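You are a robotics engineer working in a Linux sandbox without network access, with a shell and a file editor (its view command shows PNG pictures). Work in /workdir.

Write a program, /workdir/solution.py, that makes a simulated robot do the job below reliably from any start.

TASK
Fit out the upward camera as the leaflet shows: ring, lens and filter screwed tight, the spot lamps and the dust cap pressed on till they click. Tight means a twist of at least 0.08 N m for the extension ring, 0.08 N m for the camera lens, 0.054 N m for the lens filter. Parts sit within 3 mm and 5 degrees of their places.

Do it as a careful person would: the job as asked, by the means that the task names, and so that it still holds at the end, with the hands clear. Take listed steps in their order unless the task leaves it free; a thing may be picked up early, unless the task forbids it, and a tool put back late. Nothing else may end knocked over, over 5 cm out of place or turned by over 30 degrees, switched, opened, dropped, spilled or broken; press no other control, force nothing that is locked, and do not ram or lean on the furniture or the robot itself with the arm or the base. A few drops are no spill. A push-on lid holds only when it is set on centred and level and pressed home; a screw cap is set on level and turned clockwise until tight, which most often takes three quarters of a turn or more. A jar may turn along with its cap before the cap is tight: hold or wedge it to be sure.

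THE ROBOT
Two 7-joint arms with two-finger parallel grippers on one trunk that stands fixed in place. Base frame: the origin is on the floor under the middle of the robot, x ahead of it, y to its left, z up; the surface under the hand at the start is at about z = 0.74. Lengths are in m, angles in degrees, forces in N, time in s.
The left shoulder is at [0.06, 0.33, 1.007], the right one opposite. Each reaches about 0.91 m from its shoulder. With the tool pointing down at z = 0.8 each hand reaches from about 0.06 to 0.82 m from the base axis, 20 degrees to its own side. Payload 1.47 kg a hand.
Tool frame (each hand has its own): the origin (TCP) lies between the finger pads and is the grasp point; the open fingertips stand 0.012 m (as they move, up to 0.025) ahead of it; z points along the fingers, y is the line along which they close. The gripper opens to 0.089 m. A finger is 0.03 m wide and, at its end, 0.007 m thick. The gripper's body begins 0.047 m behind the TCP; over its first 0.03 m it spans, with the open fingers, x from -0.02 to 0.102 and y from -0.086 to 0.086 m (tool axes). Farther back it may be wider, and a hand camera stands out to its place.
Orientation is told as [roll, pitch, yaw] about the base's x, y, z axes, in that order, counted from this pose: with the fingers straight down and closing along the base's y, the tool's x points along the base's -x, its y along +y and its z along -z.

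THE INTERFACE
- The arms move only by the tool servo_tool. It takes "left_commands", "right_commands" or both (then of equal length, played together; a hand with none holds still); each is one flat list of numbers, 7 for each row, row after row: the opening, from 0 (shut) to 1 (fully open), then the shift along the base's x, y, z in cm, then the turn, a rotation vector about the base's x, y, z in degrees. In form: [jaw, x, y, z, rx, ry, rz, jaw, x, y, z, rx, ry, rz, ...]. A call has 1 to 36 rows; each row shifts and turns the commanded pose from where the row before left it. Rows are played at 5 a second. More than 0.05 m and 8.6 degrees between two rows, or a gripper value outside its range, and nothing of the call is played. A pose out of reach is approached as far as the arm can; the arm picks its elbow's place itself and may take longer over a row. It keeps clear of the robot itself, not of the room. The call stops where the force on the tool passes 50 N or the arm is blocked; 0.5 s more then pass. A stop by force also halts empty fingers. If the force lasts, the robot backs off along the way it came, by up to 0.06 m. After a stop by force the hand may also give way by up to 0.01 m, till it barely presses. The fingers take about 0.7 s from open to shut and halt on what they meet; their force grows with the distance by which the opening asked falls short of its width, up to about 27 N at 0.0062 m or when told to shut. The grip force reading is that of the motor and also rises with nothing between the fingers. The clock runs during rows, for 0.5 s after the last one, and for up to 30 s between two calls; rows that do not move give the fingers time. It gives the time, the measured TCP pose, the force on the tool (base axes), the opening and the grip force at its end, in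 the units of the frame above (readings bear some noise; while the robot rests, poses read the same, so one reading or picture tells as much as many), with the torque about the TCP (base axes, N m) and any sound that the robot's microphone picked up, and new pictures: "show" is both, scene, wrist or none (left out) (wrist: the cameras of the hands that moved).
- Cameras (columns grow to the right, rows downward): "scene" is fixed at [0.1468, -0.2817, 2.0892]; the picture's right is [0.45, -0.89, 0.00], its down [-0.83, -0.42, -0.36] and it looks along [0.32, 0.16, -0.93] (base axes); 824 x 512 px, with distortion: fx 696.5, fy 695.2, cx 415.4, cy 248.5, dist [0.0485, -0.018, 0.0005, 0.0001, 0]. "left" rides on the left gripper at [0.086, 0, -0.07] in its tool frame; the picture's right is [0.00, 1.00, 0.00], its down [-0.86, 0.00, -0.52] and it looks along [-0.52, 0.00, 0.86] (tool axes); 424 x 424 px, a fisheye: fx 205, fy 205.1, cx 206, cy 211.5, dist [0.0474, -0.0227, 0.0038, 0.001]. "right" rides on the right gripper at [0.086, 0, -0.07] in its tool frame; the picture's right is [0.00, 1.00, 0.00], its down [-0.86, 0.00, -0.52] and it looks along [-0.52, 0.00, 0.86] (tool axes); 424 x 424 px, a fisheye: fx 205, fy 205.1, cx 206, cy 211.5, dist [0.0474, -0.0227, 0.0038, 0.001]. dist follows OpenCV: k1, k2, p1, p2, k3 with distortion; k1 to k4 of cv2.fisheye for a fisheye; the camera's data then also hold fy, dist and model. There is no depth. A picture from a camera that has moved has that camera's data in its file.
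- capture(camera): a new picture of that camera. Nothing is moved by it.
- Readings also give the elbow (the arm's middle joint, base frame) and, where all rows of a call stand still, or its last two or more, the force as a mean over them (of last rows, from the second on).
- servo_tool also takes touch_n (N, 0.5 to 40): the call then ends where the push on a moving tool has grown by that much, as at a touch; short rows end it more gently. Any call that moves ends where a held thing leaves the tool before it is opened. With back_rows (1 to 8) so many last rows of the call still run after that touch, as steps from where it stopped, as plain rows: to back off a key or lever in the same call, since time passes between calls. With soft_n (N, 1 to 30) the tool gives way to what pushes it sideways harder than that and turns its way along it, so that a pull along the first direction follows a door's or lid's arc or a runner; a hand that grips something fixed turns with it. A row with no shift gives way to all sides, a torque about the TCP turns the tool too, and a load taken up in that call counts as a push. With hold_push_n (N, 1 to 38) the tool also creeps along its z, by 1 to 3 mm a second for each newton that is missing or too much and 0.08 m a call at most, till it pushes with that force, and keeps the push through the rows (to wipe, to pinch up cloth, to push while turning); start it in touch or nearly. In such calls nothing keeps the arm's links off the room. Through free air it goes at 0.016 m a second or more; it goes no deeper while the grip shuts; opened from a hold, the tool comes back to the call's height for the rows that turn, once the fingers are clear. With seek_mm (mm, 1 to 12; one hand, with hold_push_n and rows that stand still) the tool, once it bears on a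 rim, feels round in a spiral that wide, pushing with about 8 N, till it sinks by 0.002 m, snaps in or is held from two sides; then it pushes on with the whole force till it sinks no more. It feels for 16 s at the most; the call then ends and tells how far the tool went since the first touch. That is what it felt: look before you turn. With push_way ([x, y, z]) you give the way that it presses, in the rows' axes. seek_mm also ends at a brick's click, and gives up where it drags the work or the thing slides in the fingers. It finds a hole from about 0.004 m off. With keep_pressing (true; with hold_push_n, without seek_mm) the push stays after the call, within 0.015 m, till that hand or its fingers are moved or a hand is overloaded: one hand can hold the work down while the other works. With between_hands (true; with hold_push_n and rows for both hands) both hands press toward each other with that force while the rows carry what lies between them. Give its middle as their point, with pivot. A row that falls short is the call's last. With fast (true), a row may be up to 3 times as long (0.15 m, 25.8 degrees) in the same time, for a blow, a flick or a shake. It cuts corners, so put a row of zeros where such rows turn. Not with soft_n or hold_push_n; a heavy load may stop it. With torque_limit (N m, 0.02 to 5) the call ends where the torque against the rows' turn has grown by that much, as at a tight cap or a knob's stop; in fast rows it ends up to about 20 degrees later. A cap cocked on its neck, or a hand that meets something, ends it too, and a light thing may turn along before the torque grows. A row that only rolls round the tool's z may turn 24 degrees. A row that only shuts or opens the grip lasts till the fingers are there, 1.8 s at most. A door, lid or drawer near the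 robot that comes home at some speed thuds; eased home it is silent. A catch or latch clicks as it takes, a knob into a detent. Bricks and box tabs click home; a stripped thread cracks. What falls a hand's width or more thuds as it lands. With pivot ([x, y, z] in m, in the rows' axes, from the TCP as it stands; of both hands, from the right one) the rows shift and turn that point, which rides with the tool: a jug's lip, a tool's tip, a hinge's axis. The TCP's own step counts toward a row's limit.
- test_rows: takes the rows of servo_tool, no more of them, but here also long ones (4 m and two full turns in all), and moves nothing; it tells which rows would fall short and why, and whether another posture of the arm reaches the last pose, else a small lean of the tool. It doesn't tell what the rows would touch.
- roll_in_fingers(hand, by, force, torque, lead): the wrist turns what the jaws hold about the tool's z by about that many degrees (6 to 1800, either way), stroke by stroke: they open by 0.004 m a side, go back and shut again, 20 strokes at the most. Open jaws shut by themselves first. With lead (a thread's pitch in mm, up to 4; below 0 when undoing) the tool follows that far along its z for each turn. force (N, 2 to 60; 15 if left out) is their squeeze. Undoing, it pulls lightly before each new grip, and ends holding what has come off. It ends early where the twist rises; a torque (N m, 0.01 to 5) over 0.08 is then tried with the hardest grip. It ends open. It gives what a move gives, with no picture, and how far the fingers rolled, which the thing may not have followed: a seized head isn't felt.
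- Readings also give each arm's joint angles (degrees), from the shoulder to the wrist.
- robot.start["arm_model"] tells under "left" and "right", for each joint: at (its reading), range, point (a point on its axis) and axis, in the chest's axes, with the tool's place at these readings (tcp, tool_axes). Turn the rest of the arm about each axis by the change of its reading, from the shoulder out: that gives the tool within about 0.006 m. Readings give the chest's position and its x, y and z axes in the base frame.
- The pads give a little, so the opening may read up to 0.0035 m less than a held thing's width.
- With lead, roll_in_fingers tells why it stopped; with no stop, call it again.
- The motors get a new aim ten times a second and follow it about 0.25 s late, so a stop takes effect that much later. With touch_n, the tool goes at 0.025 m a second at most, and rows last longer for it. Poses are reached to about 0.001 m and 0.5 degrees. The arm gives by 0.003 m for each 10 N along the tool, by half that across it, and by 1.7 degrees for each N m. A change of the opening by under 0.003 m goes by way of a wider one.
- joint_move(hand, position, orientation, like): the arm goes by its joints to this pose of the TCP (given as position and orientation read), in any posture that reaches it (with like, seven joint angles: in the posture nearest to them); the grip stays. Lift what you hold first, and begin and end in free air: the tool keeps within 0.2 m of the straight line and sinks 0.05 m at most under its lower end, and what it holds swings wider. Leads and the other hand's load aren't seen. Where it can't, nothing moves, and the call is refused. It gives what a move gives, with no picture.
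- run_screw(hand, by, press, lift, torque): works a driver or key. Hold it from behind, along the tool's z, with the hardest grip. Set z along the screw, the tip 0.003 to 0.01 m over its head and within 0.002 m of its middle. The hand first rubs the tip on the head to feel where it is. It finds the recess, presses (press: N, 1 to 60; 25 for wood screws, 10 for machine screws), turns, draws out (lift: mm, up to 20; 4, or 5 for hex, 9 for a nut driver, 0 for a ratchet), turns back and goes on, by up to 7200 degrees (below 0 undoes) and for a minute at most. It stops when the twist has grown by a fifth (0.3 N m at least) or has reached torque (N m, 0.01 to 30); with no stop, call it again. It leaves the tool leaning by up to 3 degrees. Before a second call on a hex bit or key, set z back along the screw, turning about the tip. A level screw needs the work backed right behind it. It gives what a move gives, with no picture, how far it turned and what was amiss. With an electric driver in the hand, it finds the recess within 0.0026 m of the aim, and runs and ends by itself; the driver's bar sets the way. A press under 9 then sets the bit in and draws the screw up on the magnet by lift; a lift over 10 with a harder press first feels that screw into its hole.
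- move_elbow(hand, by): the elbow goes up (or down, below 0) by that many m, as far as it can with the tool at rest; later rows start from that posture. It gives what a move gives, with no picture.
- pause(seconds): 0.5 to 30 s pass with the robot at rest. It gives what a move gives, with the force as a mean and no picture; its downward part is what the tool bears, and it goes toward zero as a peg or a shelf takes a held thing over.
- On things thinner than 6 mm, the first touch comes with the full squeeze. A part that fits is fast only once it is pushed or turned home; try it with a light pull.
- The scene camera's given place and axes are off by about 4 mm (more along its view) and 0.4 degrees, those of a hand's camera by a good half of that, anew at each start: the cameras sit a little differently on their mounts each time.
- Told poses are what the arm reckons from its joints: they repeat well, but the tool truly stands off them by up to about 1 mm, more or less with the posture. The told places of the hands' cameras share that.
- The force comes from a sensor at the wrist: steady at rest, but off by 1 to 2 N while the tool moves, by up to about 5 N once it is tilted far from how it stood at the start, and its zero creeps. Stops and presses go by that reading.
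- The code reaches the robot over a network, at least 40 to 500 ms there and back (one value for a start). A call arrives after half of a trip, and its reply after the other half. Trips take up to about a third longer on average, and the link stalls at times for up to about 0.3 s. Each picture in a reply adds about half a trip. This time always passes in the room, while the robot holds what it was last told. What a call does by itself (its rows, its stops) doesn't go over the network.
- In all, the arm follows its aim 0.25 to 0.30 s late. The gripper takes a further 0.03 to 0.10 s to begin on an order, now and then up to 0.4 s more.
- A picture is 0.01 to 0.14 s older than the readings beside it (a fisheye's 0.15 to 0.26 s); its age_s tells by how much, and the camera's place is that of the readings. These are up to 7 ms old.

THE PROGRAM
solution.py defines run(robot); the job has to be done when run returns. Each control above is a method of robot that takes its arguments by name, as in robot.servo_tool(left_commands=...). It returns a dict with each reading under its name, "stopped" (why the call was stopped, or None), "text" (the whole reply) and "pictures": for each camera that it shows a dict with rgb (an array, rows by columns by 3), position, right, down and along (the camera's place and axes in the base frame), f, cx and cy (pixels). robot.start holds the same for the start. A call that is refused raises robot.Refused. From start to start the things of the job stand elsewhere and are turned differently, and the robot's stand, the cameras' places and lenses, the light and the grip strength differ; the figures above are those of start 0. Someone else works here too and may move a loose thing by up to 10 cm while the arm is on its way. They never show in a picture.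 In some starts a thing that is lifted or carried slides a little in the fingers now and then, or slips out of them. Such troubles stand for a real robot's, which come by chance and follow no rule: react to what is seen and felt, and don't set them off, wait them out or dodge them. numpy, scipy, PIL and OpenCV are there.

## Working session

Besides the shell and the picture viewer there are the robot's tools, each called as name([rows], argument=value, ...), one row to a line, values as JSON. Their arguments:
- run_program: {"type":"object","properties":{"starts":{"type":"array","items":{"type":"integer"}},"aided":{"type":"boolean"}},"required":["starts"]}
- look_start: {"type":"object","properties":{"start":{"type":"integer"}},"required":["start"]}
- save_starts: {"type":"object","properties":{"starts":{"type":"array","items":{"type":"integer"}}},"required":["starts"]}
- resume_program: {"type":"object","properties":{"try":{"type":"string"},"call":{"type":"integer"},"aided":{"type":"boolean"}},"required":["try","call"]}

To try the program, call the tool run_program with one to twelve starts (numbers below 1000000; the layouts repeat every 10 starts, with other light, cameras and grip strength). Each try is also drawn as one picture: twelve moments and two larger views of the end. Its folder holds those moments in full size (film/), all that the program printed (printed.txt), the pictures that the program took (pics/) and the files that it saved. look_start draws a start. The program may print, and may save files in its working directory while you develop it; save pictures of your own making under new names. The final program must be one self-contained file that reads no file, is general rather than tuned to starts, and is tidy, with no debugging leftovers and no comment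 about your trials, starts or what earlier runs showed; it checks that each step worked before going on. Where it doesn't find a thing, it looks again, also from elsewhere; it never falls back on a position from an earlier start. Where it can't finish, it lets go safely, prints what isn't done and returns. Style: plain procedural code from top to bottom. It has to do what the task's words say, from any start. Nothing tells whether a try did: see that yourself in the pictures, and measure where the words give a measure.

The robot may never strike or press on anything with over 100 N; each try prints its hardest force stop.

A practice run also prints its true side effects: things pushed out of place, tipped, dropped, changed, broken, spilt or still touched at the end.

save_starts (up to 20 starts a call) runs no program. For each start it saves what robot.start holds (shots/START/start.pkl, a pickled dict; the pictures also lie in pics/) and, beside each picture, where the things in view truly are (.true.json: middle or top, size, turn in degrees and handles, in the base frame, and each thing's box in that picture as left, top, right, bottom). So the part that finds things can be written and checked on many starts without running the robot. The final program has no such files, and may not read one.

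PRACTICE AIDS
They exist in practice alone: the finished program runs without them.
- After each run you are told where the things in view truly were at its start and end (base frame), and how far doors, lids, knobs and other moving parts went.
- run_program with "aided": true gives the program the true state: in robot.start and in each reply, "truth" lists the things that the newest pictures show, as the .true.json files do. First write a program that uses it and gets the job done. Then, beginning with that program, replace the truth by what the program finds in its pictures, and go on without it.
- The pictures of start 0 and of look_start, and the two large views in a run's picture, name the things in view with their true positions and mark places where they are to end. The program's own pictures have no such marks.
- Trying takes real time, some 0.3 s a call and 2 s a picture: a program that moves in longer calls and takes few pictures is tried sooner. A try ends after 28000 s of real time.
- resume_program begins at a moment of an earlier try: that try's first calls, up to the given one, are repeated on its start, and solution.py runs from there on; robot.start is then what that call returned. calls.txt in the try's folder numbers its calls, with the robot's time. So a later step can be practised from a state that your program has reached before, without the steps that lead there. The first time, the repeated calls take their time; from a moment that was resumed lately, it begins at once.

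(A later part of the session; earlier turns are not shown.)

View /workdir/v/m0.png

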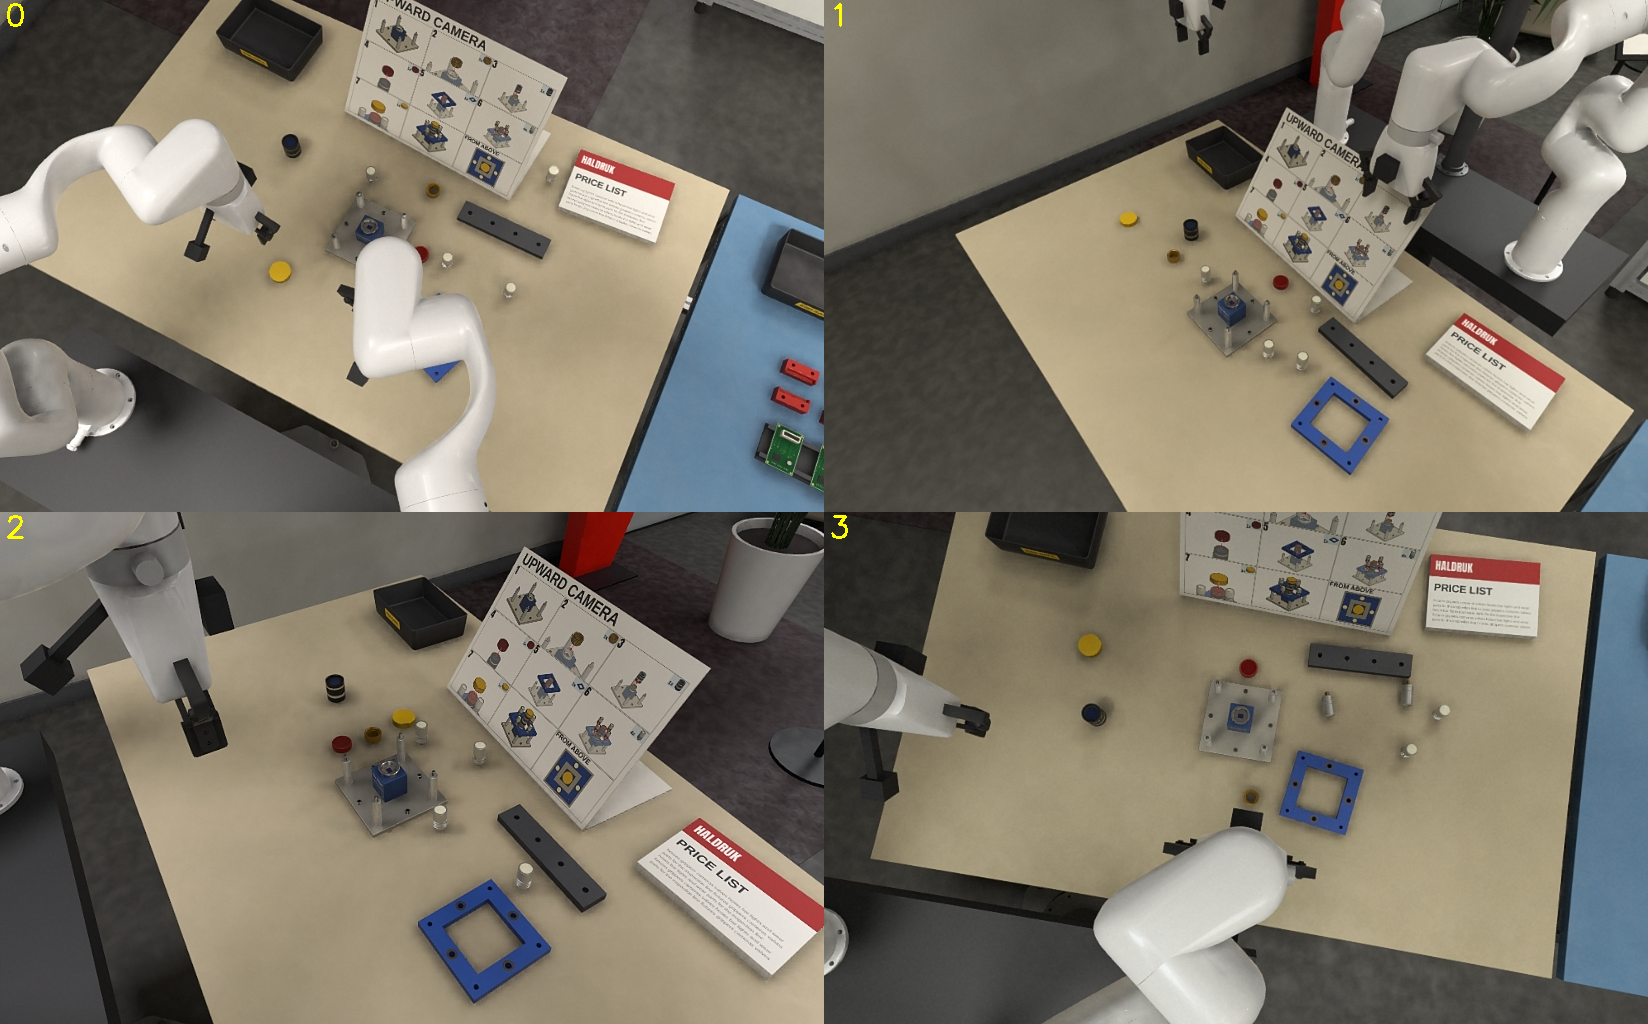

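View /workdir/v/m1.png

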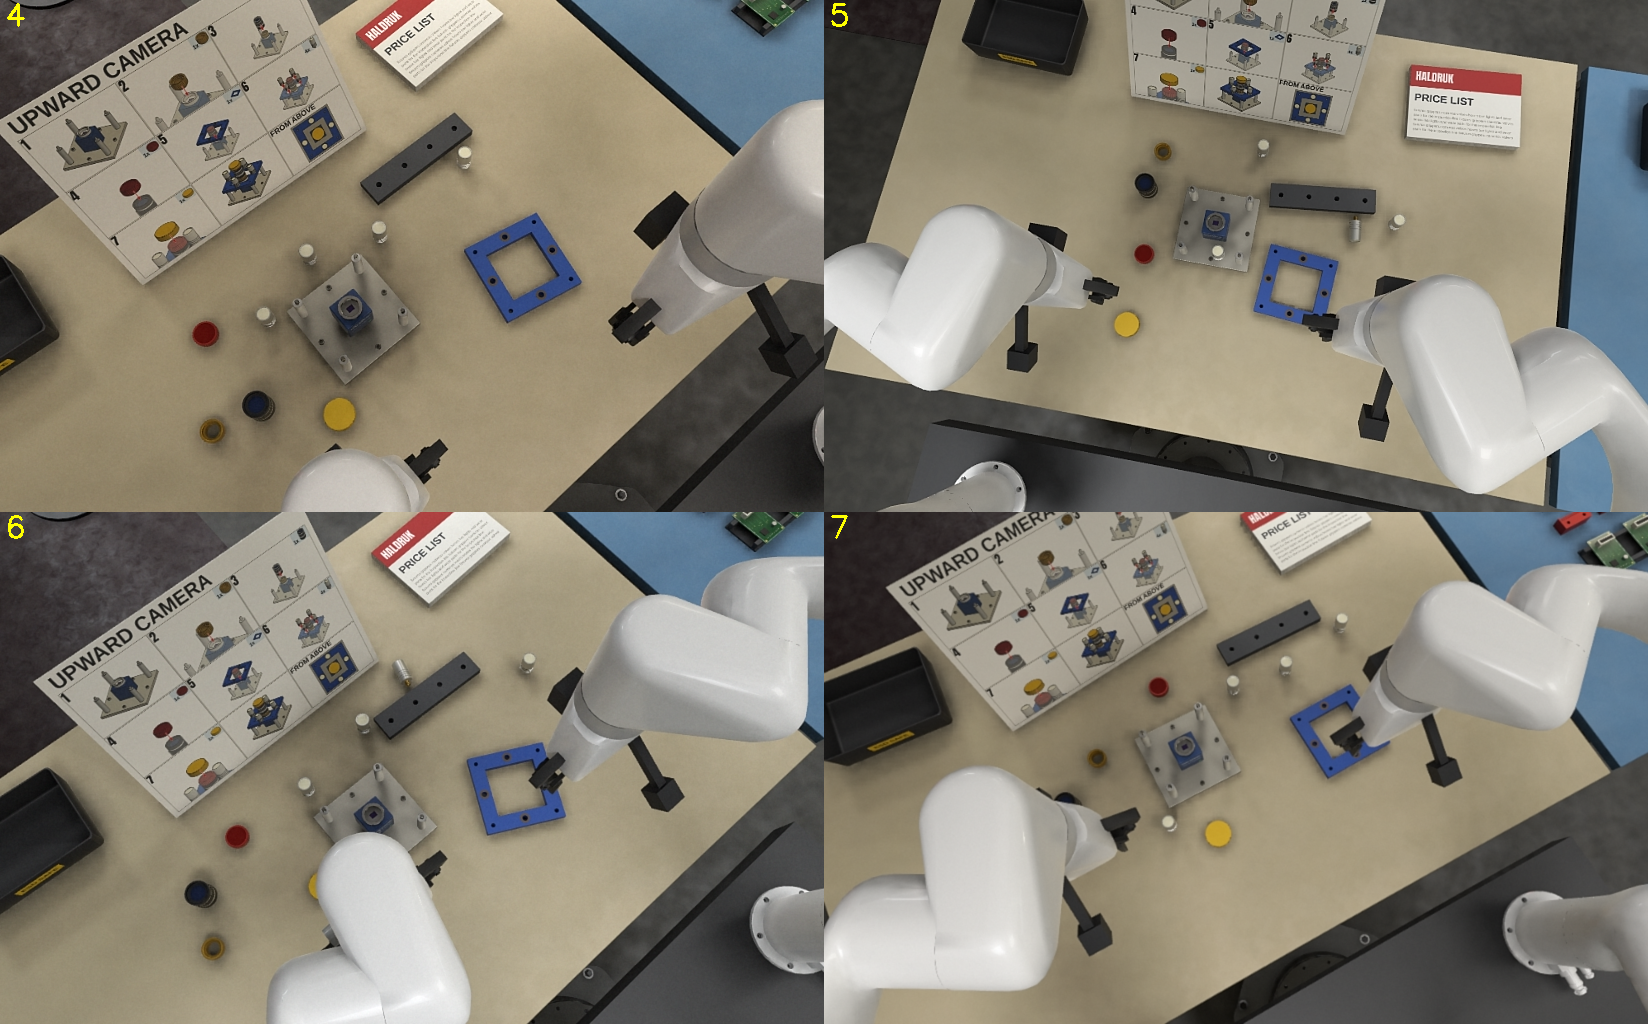

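View /workdir/v/m2.png

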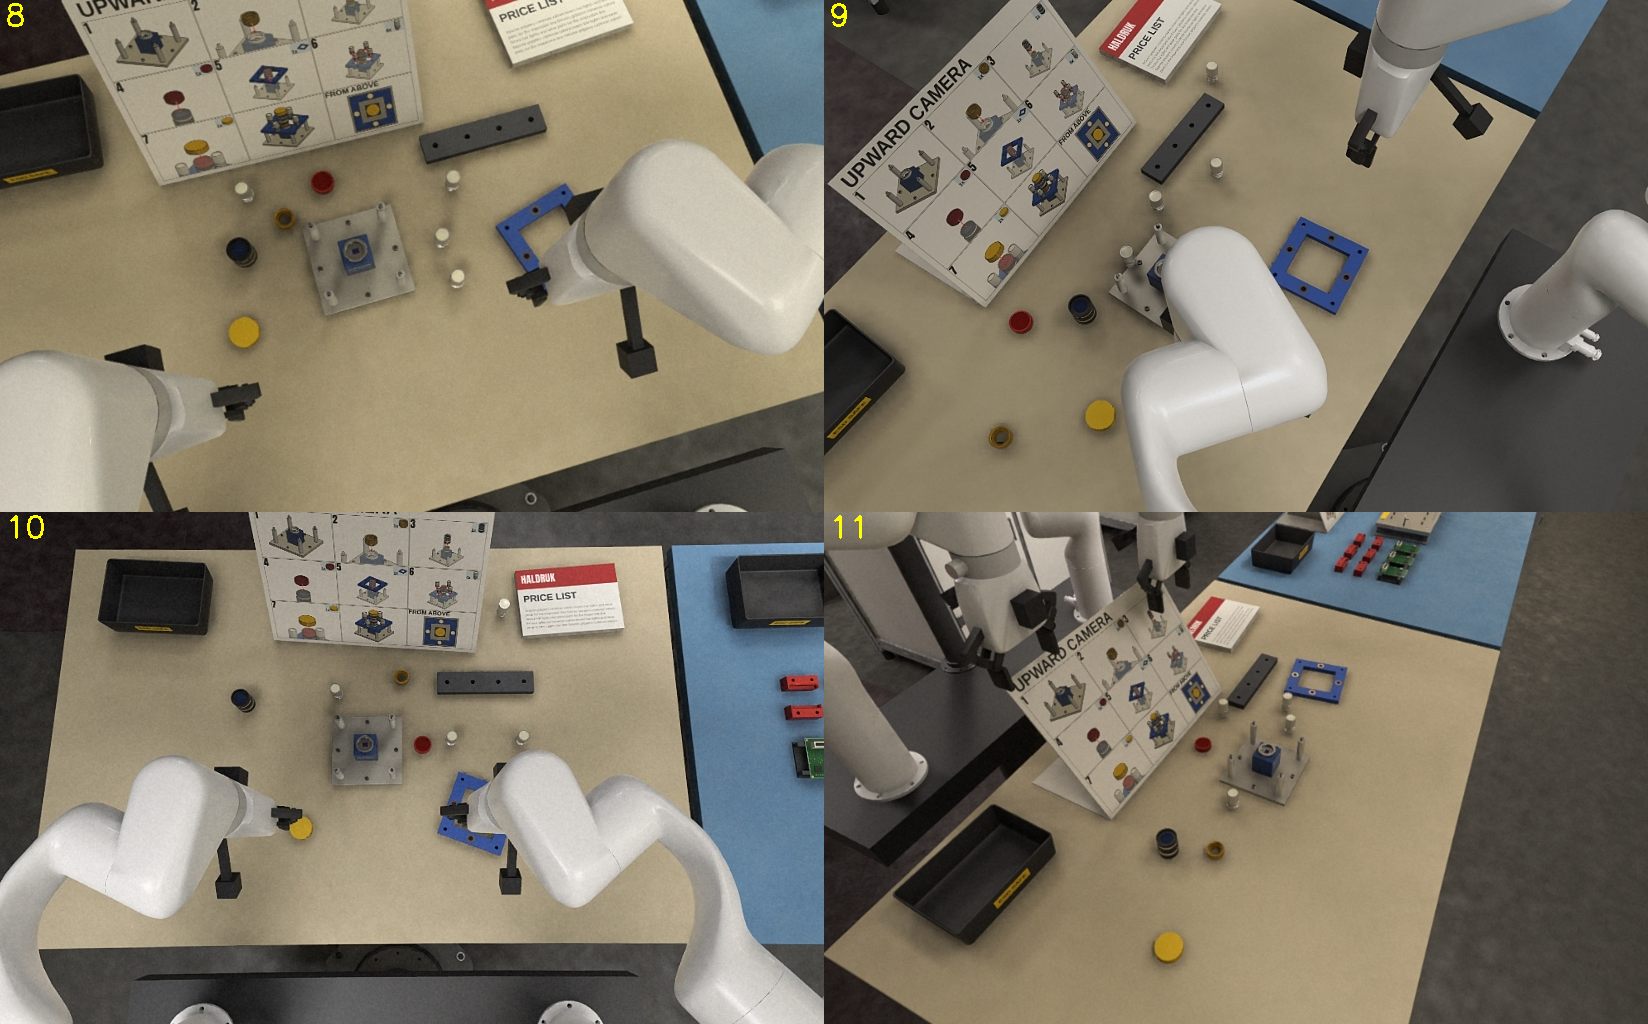

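```bash
cd /workdir; cat > z.py <<'E'
import pickle,numpy as np,cv2,json,sys
def load(s): return pickle.load(open(f'shots/{s}/start.pkl','rb'))
i=load(4)['pictures']['scene']['rgb'][:,:,::-1]
a=cv2.resize(i[0:290,0:380],None,fx=3.5,fy=3.5,interpolation=cv2.INTER_CUBIC)
cv2.imwrite('v/a.png',a)
i=load(2)['pictures']['scene']['rgb'][:,:,::-1]
a=cv2.resize(i[150:500,300:620],None,fx=3.5,fy=3.5,interpolation=cv2.INTER_CUBIC)
cv2.imwrite('v/b.png',a)
for s in range(10,20):
    seen={}
    for c in ['scene','left','right']:
        for t in json.load(open(f'shots/{s}/pics/000_{c}.true.json'))['things']:
            seen.setdefault((t['name'],tuple(t['centre'])),[t,''])[1]+=c[0]
    print(s,[(k[0][-6:],k[1]) for k in sorted(seen)][:4])
E
python3 z.py
```

```text
10 [('a lens', (0.689, 0.286, 0.764)), ('st cap', (0.436, 0.166, 0.746)), ('n ring', (0.742, -0.029, 0.749)), (' frame', (0.462, -0.18, 0.746))]
11 [('c tote', (0.39, -0.42, 0.767)), ('a lens', (0.635, -0.242, 0.764)), ('st cap', (0.726, -0.39, 0.746)), ('n ring', (0.711, -0.209, 0.749))]
12 [('a lens', (0.673, 0.264, 0.764)), ('st cap', (0.753, 0.138, 0.746)), ('n ring', (0.679, 0.122, 0.749)), (' frame', (0.616, -0.308, 0.746))]
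13 [('a lens', (0.55, -0.088, 0.764)), ('st cap', (0.687, -0.048, 0.746)), ('n ring', (0.449, -0.404, 0.749)), (' frame', (0.48, -0.533, 0.746))]
14 [('a lens', (0.62, 0.267, 0.764)), ('st cap', (0.543, 0.19, 0.746)), ('n ring', (0.637, 0.336, 0.749)), (' frame', (0.539, -0.153, 0.746))]
15 [('a lens', (0.642, 0.181, 0.764)), ('st cap', (0.388, 0.166, 0.746)), ('n ring', (0.719, 0.168, 0.749)), (' frame', (0.511, -0.122, 0.746))]
16 [('a lens', (0.67, 0.308, 0.764)), ('st cap', (0.565, 0.164, 0.746)), ('n ring', (0.597, 0.342, 0.749)), (' frame', (0.486, -0.167, 0.746))]
17 [('a lens', (0.6, 0.256, 0.764)), ('st cap', (0.441, 0.056, 0.746)), ('n ring', (0.657, 0.181, 0.749)), (' frame', (0.504, -0.218, 0.746))]
18 [('a lens', (0.641, 0.201, 0.764)), ('st cap', (0.529, 0.227, 0.746)), ('n ring', (0.68, 0.13, 0.749)), (' frame', (0.538, -0.253, 0.746))]
19 [('a lens', (0.668, 0.058, 0.764)), ('st cap', (0.547, 0.171, 0.746)), ('n ring', (0.648, 0.277, 0.749)), (' frame', (0.403, -0.221, 0.746))]
```

View /workdir/v/a.png

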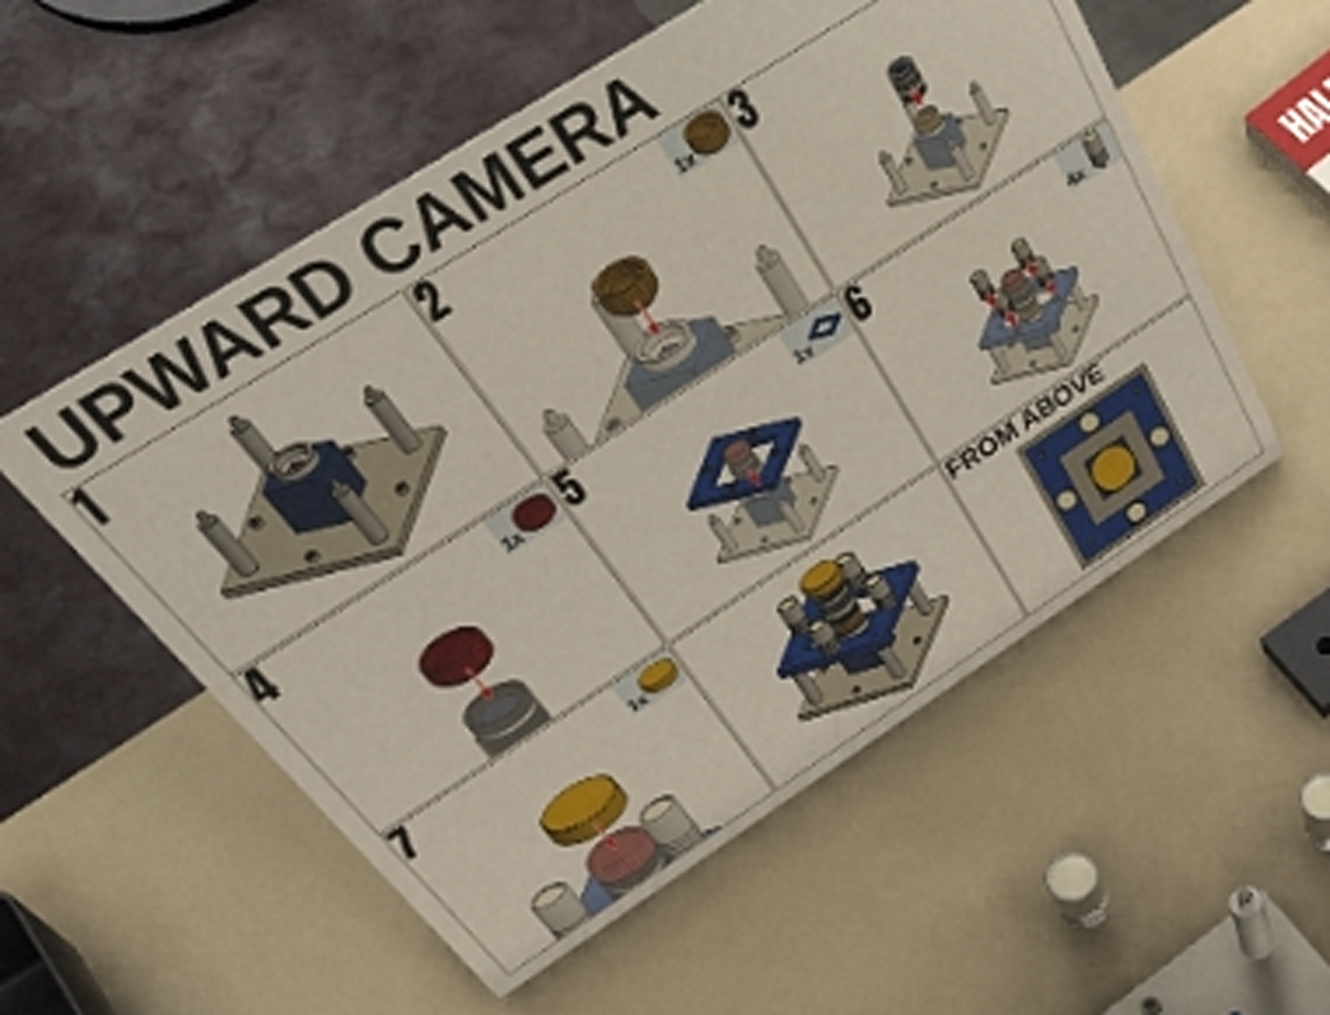

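View /workdir/v/b.png

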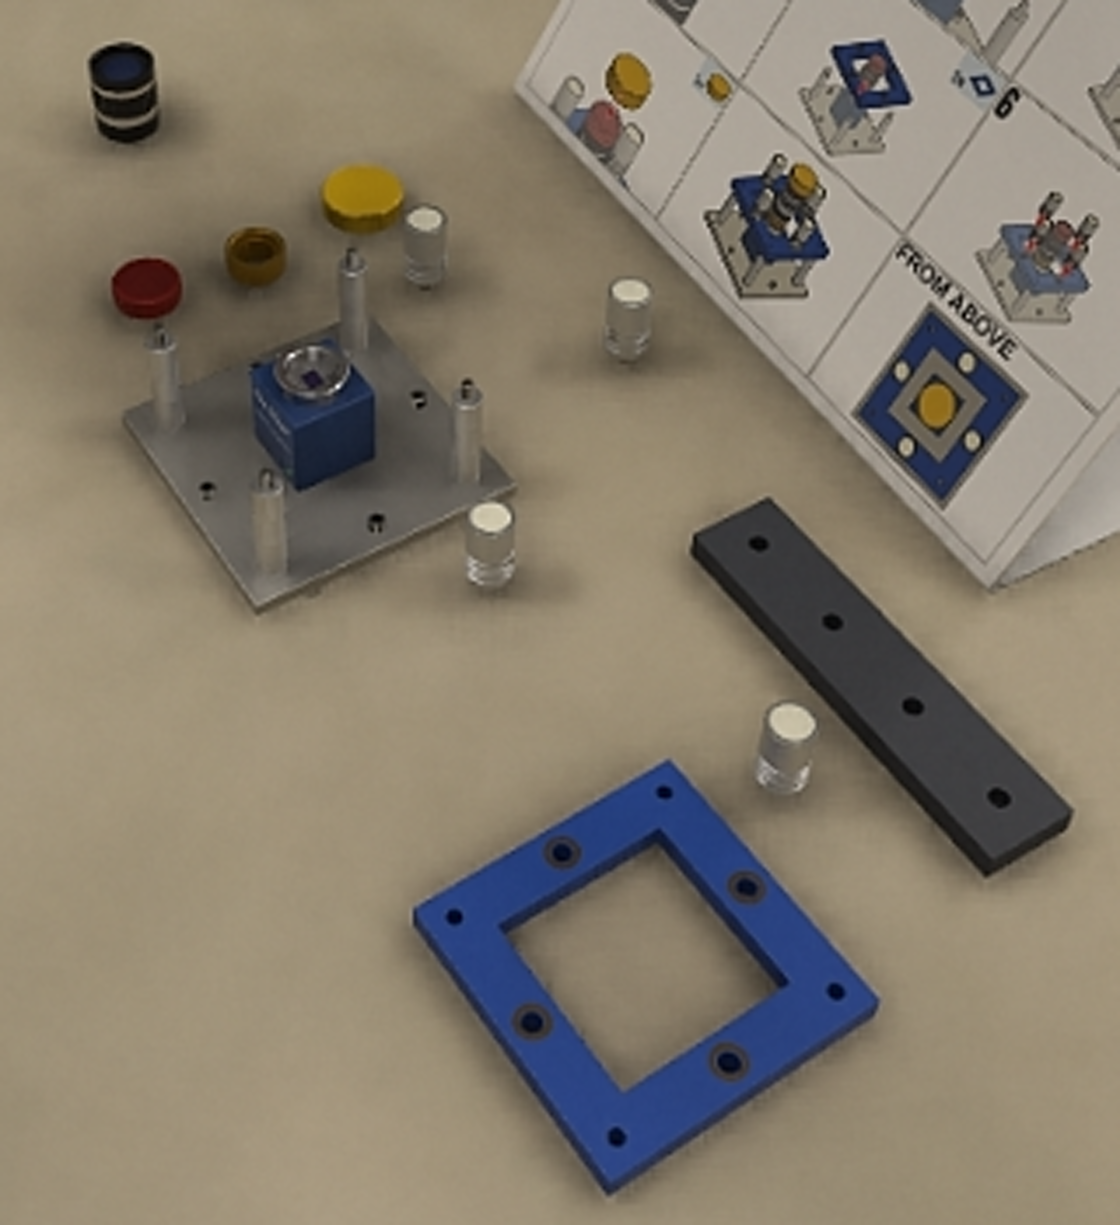

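```bash
cd /workdir; mkdir -p dev; cat > dev/lib0.py <<'E'
import numpy as np, cv2, pickle, time
from scipy.spatial.transform import Rotation as Rot
R0=np.diag([-1.,1,-1])
S={}
def upd(r):
    for k,v in r.items():
        if k!='pictures': S[k]=v
    return r
def pose(h):
    return np.array(S[h+'_position']), Rot.from_euler('xyz',S[h+'_orientation'],degrees=True).as_matrix()@R0
def Rz(a): return Rot.from_euler('z',a,degrees=True).as_matrix()
def Ry(a): return Rot.from_euler('y',a,degrees=True).as_matrix()
def Rx(a): return Rot.from_euler('x',a,degrees=True).as_matrix()
def down(yaw,pitch=0,roll=0): return Rz(yaw)@Ry(pitch)@Rx(roll)@R0
JAW={'left':1.,'right':1.}
def rows(h,p,R,jaw,step=0.04,ang=8):
    p0,Rc=pose(h)
    d=np.array(p)-p0; rv=Rot.from_matrix((Rc if R is None else R)@Rc.T).as_rotvec(degrees=True)
    n=int(max(1,np.ceil(np.linalg.norm(d)/step),np.ceil(np.linalg.norm(rv)/ang)))
    return [[jaw,*(d*100/n),*(rv/n)]]*n
def move(robot,h,p,R=None,jaw=None,step=0.04,ang=8,**kw):
    if jaw is not None: JAW[h]=jaw
    rs=rows(h,p,R,JAW[h],step,ang)
    for i in range(0,len(rs),36):
        r=upd(robot.servo_tool(**{h+'_commands':[float(x) for q in rs[i:i+36] for x in q]},**kw))
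        if r['stopped']: print('STOP',r['stopped']); break
    return r
def still(robot,h,n=1,jaw=None,**kw):
    if jaw is not None: JAW[h]=jaw
    return upd(robot.servo_tool(**{h+'_commands':[JAW[h],0,0,0,0,0,0]*n},**kw))
def brief(h,tag=''):
    print(tag,'t',S['t'],S[h+'_position'],S[h+'_orientation'],'F',S[h+'_ft_force'],'T',S[h+'_torque'],'w',S[h+'_grip_width'],S[h+'_finger_force'],S[h+'_joint angles'],S['stopped'])
E
cat > dev/e1.py <<'E'
def run(robot):
    upd(robot.start)
    print(robot.start.get('truth'))
    h='left'
    r=move(robot,h,[0.60,0.05,0.90],down(0),show='wrist'); print({k:v for k,v in r.items() if k!='pictures'})
    r=robot.capture(camera='left'); print({k:v for k,v in r.items() if k!='pictures'})
    r=robot.test_rows(left_commands=[1,20,0,0,0,0,0]); print(r)
    r=robot.test_rows(left_commands=[1,2,0,0,0,0,0]*10); print(r)
    r=robot.test_rows(left_commands=[1,0,0,0,0,0,30]*10); print(r)
    r=robot.test_rows(left_commands=[1,0,0,0,0,0,-30]*10); print(r)
    r=robot.test_rows(left_commands=[1,0,0,1,0,0,0]); print(r)
    move(robot,h,[0.62,0.05,0.84],down(0),show='wrist'); brief(h)
    move(robot,h,[0.61,0.05,0.84],down(-60),show='wrist'); brief(h)
    move(robot,h,[0.61,0.05,0.9],down(0)); brief(h)
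    move(robot,h,[0.543,0.19,0.9],down(0)); brief(h)
    move(robot,h,[0.543,0.19,0.78],down(0),show='wrist'); brief(h)
    move(robot,h,[0.543,0.19,0.85],down(0)); brief(h)
    move(robot,h,[0.63,0.3,0.85],down(0)); brief(h)
    move(robot,h,[0.63,0.3,0.81],down(0),show='wrist'); brief(h)
    move(robot,h,[0.715,0.187,0.82],down(0),show='wrist'); brief(h)
    move(robot,h,[0.715,0.187,0.775],down(0),show='both'); brief(h)
    for j in (0.8,0.6,0.4): 
        still(robot,h,jaw=j,show='wrist'); brief(h)
    still(robot,h,jaw=0.15,show='wrist'); brief(h)
    r=move(robot,h,[0.715,0.187,0.9],down(0),show='wrist'); brief(h); print(r['truth'])
    move(robot,h,[0.45,0.07,0.95],down(0,0,-45)); brief(h)
    r=move(robot,'right',[0.45,-0.05,0.90],down(0,0,70),show='both'); brief('right')
E
cat dev/lib0.py dev/e1.py > solution.py
```

```text
(no output)
```

run_program(starts=[4], aided=true)

```text
start 4: the program ran to its end; ended at 33 s after 24 calls; force stops 0; side effects: uc spot1 is still touched; picture: runs/003_start4/film.png
truly, at the start (base frame, m): lamp frame middle [0.539, -0.153, 0.746], turned -102.0 degrees; extension ring middle [0.637, 0.336, 0.749], turned 177.0 degrees; camera lens middle [0.619, 0.267, 0.764], turned -138.0 degrees; lens filter middle [0.757, 0.268, 0.747], turned 36.0 degrees; spot lamp middle [0.753, 0.084, 0.763], turned 41.0 degrees; spot lamp middle [0.715, 0.187, 0.763], turned 76.0 degrees; spot lamp middle [0.725, -0.199, 0.763], turned -95.0 degrees; spot lamp middle [0.713, -0.019, 0.763], turned 35.0 degrees; dust cap middle [0.543, 0.19, 0.746], turned -126.0 degrees
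truly, at the end (base frame, m): lamp frame middle [0.539, -0.153, 0.746], turned -102.0 degrees; extension ring middle [0.637, 0.336, 0.749], turned 177.0 degrees; camera lens middle [0.619, 0.267, 0.764], turned -138.0 degrees; lens filter middle [0.757, 0.268, 0.747], turned 36.0 degrees; spot lamp middle [0.753, 0.084, 0.763], turned 41.0 degrees; spot lamp middle [0.452, 0.062, 0.943], turned 73.0 degrees; spot lamp middle [0.725, -0.199, 0.763], turned -95.0 degrees; spot lamp middle [0.713, -0.019, 0.763], turned 35.0 degrees; dust cap middle [0.543, 0.19, 0.746], turned -126.0 degrees; lamp holder middle [0.78, -0.15, 0.748], turned -90.0 degrees
 24.2 [0.7142, 0.1852, 0.7747] [-0.4, -0.4, -0.4] F [0.3, 0.3, 0.2] T [-0.05, 0.05, 0.0] w 0.0355 0.0 [155.0, -89.2, -88.9, 66.5, -89.7, 90.8, -138.9] None
 t 26.1 [0.7142, 0.1852, 0.7747] [-0.4, -0.4, -0.4] F [0.2, 0.5, 0.1] T [-0.07, 0.03, 0.0] w 0.0221 27.2 [155.0, -89.2, -88.9, 66.5, -89.7, 90.8, -138.9] None
 t 27.7 [0.7151, 0.1869, 0.8999] [0.1, 0.0, 0.2] F [0.6, 0.4, -0.3] T [-0.05, 0.09, 0.01] w 0.0221 27.3 [159.5, -79.0, -83.0, 57.8, -84.3, 101.8, -141.3] None
[{'name': 'lamp frame', 'centre': [0.539, -0.153, 0.746], 'size': [0.128, 0.128, 0.012], 'yaw': -102.0, 'tilt': 0, 'foot_top_z': [0.74, 0.752]}, {'name': 'extension ring', 'centre': [0.637, 0.336, 0.749], 'size': [0.032, 0.032, 0.018], 'yaw': 177.0, 'tilt': 0, 'foot_top_z': [0.74, 0.758]}, {'name': 'camera lens', 'centre': [0.619, 0.267, 0.764], 'size': [0.036, 0.036, 0.048], 'yaw': -138.0, 'tilt': 0, 'foot_top_z': [0.74, 0.788]}, {'name': 'lens filter', 'centre': [0.757, 0.268, 0.747], 'size': [0.036, 0.036, 0.015], 'yaw': 36.0, 'tilt': 0, 'foot_top_z': [0.74, 0.755]}, {'name': 'spot lamp', 'centre': [0.753, 0.084, 0.763], 'size': [0.022, 0.022, 0.047],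 'yaw': 41.0, 'tilt': 0, 'foot_top_z': [0.74, 0.787]}, {'name': 'spot lamp', 'centre': [0.716, 0.186, 0.889], 'size': [0.022, 0.022, 0.047], 'yaw': 78.0, 'tilt': 1, 'foot_top_z': [0.865, 0.912]}, {'name': 'spot lamp', 'centre': [0.725, -0.199, 0.763], 'size': [0.022, 0.022, 0.047], 'yaw': -95.0, 'tilt': 0, 'foot_top_z': [0.74, 0.787]}, {'name': 'spot lamp', 'centre': [0.713, -0.019, 0.763], 'size': [0.022, 0.022, 0.047], 'yaw': 35.0, 'tilt': 0, 'foot_top_z': [0.74, 0.787]}, {'name': 'dust cap', 'centre': [0.543, 0.19, 0.746], 'size': [0.044, 0.044, 0.013], 'yaw': -126.0, 'tilt': 0, 'foot_top_z': [0.74, 0.753]}, {'name': 'leaflet', 'centre': [0.973, 0.086, 0.873], 'size': [0.42, 0.193, 0.265], 'yaw': -91.0, 'tilt': 0, 'foot_top_z': [0.74, 1.005]}, {'name': 'lamp holder', 'centre': [0.78, -0.15, 0.748], 'size': [0.196, 0.044, 0.016], 'yaw': -90.0, 'tilt': 0, 'foot_top_z': [0.74, 0.755]}, {'name': 'black antistatic tote', 'centre': [0.96, 0.52, 0.767], 'size': [0.2, 0.14, 0.055], 'yaw': -93.0, 'tilt': 0, 'foot_top_z': [0.74, 0.795]}]
 t 30.1 [0.4507, 0.0706, 0.9505] [-44.8, 0.0, 0.2] F [0.0, 0.6, 0.2] T [0.0, -0.01, 0.0] w 0.0221 27.7 [114.7, -96.5, -76.5, 134.3, -68.7, 62.3, -113.1] None
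 t 32.6 [0.4502, -0.0501, 0.8996] [69.8, -0.1, 0.3] F [0.6, -0.1, -2.0] T [0.3, 0.03, 0.01] w 0.0888 0.0 [110.8, -74.0, -98.6, 144.5, -8.3, 15.7, -174.6] None
```

```bash
cd /workdir; ls runs/003_start4 runs/003_start4/pics; cut -c1-1700 runs/003_start4/printed.txt | sed -n 2,22p | sed "s/'truth'.*//"; cat runs/003_start4/calls.txt | cut -c1-150 | head -12
```

```text
runs/003_start4:
calls.txt
film
film.png
pics
printed.txt
solution.py

runs/003_start4/pics:
000_left.json
000_left.png
000_right.json
000_right.png
000_scene.json
000_scene.png
001_left.json
001_left.png
002_left.json
002_left.png
008_left.json
008_left.png
009_left.json
009_left.png
013_left.json
013_left.png
017_left.json
017_left.png
018_left.json
018_left.png
020_left.json
020_left.png
020_scene.json
020_scene.png
021_left.json
021_left.png
022_left.json
022_left.png
023_left.json
023_left.png
024_left.json
024_left.png
026_left.json
026_left.png
028_right.json
028_right.png
028_scene.json
028_scene.png
{'stopped': None, 'text': "t: 2.2\nleft_position: [0.5995, 0.0497, 0.9008]\nleft_orientation: [0.0, 0.2, -0.1]\nleft_ft_force: [-0.1, 0.0, 0.0]\nleft_torque: [0.02, -0.01, 0.01]\nleft_grip_width: 0.0888\nleft_finger_force: 0.1\nleft_joint angles: [168.2, -43.2, -124.6, 85.1, -36.5, 71.1, -131.7]\nleft_elbow: [0.2871, 0.3332, 1.2001]\nright_position: [0.3763, -0.106, 1.1103]\nright_orientation: [-0.1, 0.1, 0.0]\nright_ft_force: [0.1, 0.0, -0.3]\nright_torque: [-0.01, 0.01, 0.01]\nright_grip_width: 0.0888\nright_finger_force: 0.0\nright_joint angles: [46.4, -17.2, -9.1, 110.7, -2.7, 86.3, -142.1]\nright_elbow: [0.0412, -0.362, 1.3021]\nleft joints allow a turn about the tool's z of: [50.0, -310.0]\nchest position: [-0.0, -0.0002, 1.007]\nchest axes: [[1.0, -0.0001, 0.0], [0.0001, 1.0, 0.0], [0.0, 0.0, 1.0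]]", 't': 2.2, 'left_position': [0.5995, 0.0497, 0.9008], 'left_orientation': [0.0, 0.2, -0.1], 'left_ft_force': [-0.1, 0.0, 0.0], 'left_torque': [0.02, -0.01, 0.01], 'left_grip_width': 0.0888, 'left_finger_force': 0.1, 'left_joint angles': [168.2, -43.2, -124.6, 85.1, -36.5, 71.1, -131.7], 'left_elbow': [0.2871, 0.3332, 1.2001], 'right_position': [0.3763, -0.106, 1.1103], 'right_orientation': [-0.1, 0.1, 0.0], 'right_ft_force': [0.1, 0.0, -0.3], 'right_torque': [-0.01, 0.01, 0.01], 'right_grip_width': 0.0888, 'right_finger_force': 0.0, 'right_joint angles': [46.4, -17.2, -9.1, 110.7, -2.7, 86.3, -142.1], 'right_elbow': [0.0412, -0.362, 1.3021], "left joints allow a turn about the tool's z of": [50.0, -310.0], 'chest position': [-0.0, -0.0002, 1.007], 'chest axes': [[1.0, -0.0001, 0.0], [0.0001, 1.0, 0.0], [0.0, 0.0, 1.0]], 
{'stopped': None, 'text': 'taken', 'taken': '', 
{'stopped': None, 'text': 'left hand would fall short: row 1 (row 1: joint 1 at its end (1 is at the shoulder); short by 0.117 m and 0.0 degrees; no clear posture reaches the last pose from here)', 'left hand would fall short': 'row 1 (row 1: joint 1 at its end (1 is at the shoulder); short by 0.117 m and 0.0 degrees; no clear posture reaches the last pose from here)', 
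{'stopped': None, 'text': 'left hand would fall short: row 5, 6, 7, 8, 9, 10 (row 5: joint 1 at its end (1 is at the shoulder); short by 0.016 m and 0.0 degrees; no clear posture reaches the last pose from here)', 'left hand would fall short': 'row 5, 6, 7, 8, 9, 10 (row 5: joint 1 at its end (1 is at the shoulder); short by 0.016 m and 0.0 degrees; no clear posture reaches the last pose from here)', 
{'stopped': None, 'text': 'every row is in reach', 'every row is in reach': '', 
{'stopped': None, 'text': 'left hand would fall short: row 3, 4, 5, 6, 7, 8 (row 3: joint 7 at its end (1 is at the shoulder); short by 0.0 m and 31.0 degrees; another posture of the arm reaches the last pose)', 'left hand would fall short': 'row 3, 4, 5, 6, 7, 8 (row 3: joint 7 at its end (1 is at the shoulder); short by 0.0 m and 31.0 degrees; another posture of the arm reaches the last pose)', 
{'stopped': None, 'text': 'every row is in reach', 'every row is in reach': '', 
 t 4.6 [0.6198, 0.0502, 0.8391] [0.0, 0.0, -0.1] F [0.1, 0.2, -0.4] T [-0.02, 0.02, 0.0] w 0.0888 0.0 [169.4, -51.9, -125.6, 83.0, -43.7, 67.7, -130.0] None
 t 7.8 [0.6112, 0.0507, 0.8401] [-0.1, -0.2, -58.1] F [0.3, 0.3, 0.2] T [-0.04, 0.04, 0.0] w 0.0888 0.0 [159.2, -84.5, -83.9, 82.7, -85.3, 96.5, -175.6] None
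 t 10.2 [0.6108, 0.0491, 0.9002] [0.2, 0.0, 0.2] F [0.0, 0.5, -0.1] T [-0.07, 0.01, 0.0] w 0.0888 0.0 [161.2, -78.0, -82.3, 78.5, -79.7, 99.9, -118.5] None
 t 11.8 [0.5429, 0.1904, 0.9006] [0.1, -0.1, 0.0] F [0.2, 0.5, -0.4] T [-0.06, 0.04, -0.01] w 0.0888 0.1 [130.6, -82.2, -74.5, 109.3, -77.4, 101.8, -117.7] None
 t 14.1 [0.5427, 0.1904, 0.7803] [0.2, 0.0, 0.0] F [0.3, 0.4, 0.1] T [-0.06, 0.04, 0.0] w 0.0888 0.1 [128.5, -89.8, -87.2, 114.4, -88.7, 92.6, -117.1] None
 t 15.3 [0.5431, 0.19, 0.8498] [-0.4, 0.0, 0.1] F [0.3, 0.0, 0.1] T [0.0, 0.04, 0.0] w 0.0888 0.0 [129.2, -86.0, -79.4, 112.4, -82.0, 97.8, -117.4] None
 t 16.8 [0.6302, 0.2996, 0.8498] [-0.2, 0.0, -0.1] F [0.0, 0.1, -0.1] T [-0.03, 0.01, 0.0] w 0.0888 0.0 [127.4, -85.8, -80.7, 95.6, -84.7, 98.7, -136.4] None
 t 17.8 [0.6299, 0.3002, 0.8103] [0.3, 0.2, 0.0] F [0.1, 0.3, 0.0] T [-0.03, 0.03, 0.0] w 0.0888 0.2 [126.8, -87.9, -84.5, 97.0, -87.3, 95.5, -136.0] None
 t 19.4 [0.7157, 0.1887, 0.8199] [0.3, 0.3, 0.2] F [0.7, 0.6, 0.0] T [-0.05, 0.07, 0.01] w 0.0888 0.1 [156.7, -85.6, -86.3, 63.2, -87.8, 95.7, -139.6] None
 t 20.6 [0.7144, 0.1859, 0.7748] [-0.4, -0.4, -0.4] F [1.2, 0.8, 0.9] T [-0.1, 0.06, 0.05] w 0.0888 0.1 [154.9, -89.2, -88.9, 66.5, -89.7, 90.8, -138.9] None
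 t 21.8 [0.7143, 0.1854, 0.7745] [-0.4, -0.4, -0.3] F [0.7, 0.5, -0.3] T [0.0, 0.0, 0.02] w 0.0708 0.2 [155.0, -89.2, -88.9, 66.5, -89.7, 90.8, -138.9] None
 t 23.0 [0.7142, 0.1851, 0.7748] [-0.4, -0.4, -0.4] F [0.3, 0.3, -0.2] T [-0.05, 0.04, 0.0] w 0.0535 0.1 [155.0, -89.2, -88.9, 66.5, -89.7, 90.8, -138.9] None
 t 24.2 [0.7142, 0.1852, 0.7747] [-0.4, -0.4, -0.4] F [0.3, 0.3, 0.2] T [-0.05, 0.05, 0.0] w 0.0355 0.0 [155.0, -89.2, -88.9, 66.5, -89.7, 90.8, -138.9] None
 t 26.1 [0.7142, 0.1852, 0.7747] [-0.4, -0.4, -0.4] F [0.2, 0.5, 0.1] T [-0.07, 0.03, 0.0] w 0.0221 27.2 [155.0, -89.2, -88.9, 66.5, -89.7, 90.8, -138.9] None
1 2.2 s servo_tool
2 2.5 s capture
3 2.7 s test_rows
4 2.9 s test_rows
5 3.0 s test_rows
6 3.2 s test_rows
7 3.4 s test_rows
8 4.6 s servo_tool
9 7.8 s servo_tool
10 10.2 s servo_tool
11 11.8 s servo_tool
12 14.1 s servo_tool
```

View /workdir/runs/003_start4/film.png

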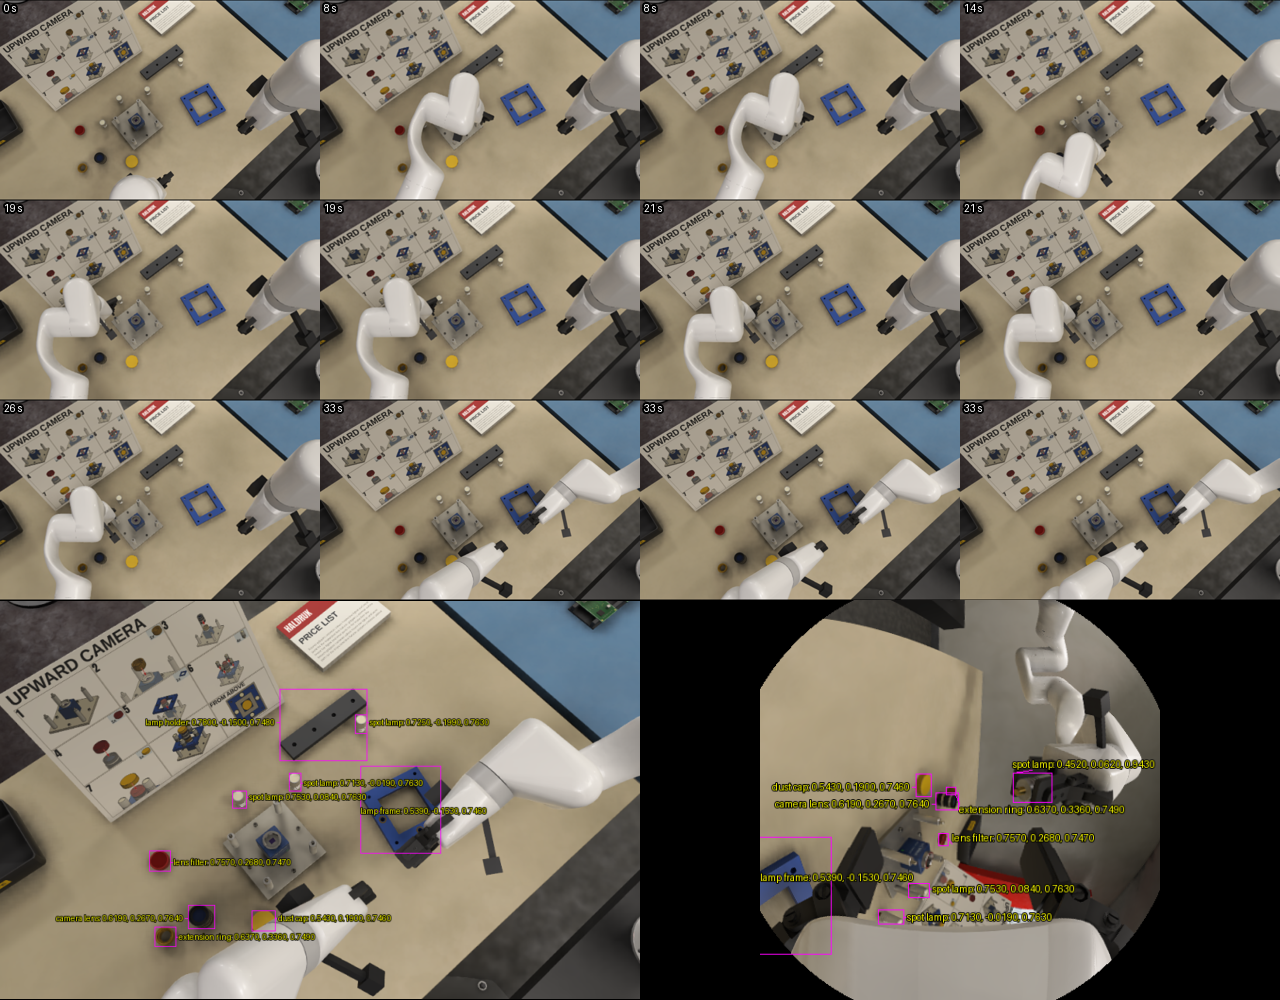

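```bash
cd /workdir; cat > dev/mo.py <<'E'
import sys,cv2,numpy as np,glob
# usage: mo.py out scale cols crop(x0,y0,x1,y1 or -) files...
out,sc,cols,crop=sys.argv[1],float(sys.argv[2]),int(sys.argv[3]),sys.argv[4]
ims=[]
for f in sys.argv[5:]:
    i=cv2.imread(f)
    if crop!='-':
        x0,y0,x1,y1=map(int,crop.split(',')); i=i[y0:y1,x0:x1]
    i=cv2.resize(i,None,fx=sc,fy=sc,interpolation=cv2.INTER_CUBIC if sc>1 else cv2.INTER_AREA)
    cv2.putText(i,f.split('/')[-1][:-4],(3,14),0,0.5,(0,255,255),1)
    ims.append(i)
H=max(i.shape[0] for i in ims);W=max(i.shape[1] for i in ims)
ims=[np.pad(i,((0,H-i.shape[0]),(0,W-i.shape[1]),(0,0))) for i in ims]
while len(ims)%cols: ims.append(ims[0]*0)
cv2.imwrite(out,np.vstack([np.hstack(ims[k:k+cols]) for k in range(0,len(ims),cols)]))
E
P=runs/003_start4/pics; python3 dev/mo.py v/a.png 2.2 2 50,60,370,340 $P/008_left.png $P/013_left.png $P/017_left.png $P/018_left.png; python3 dev/mo.py v/b.png 2.2 2 50,100,370,340 $P/020_left.png $P/023_left.png $P/026_left.png $P/028_right.png
```

```text
(no output)
```

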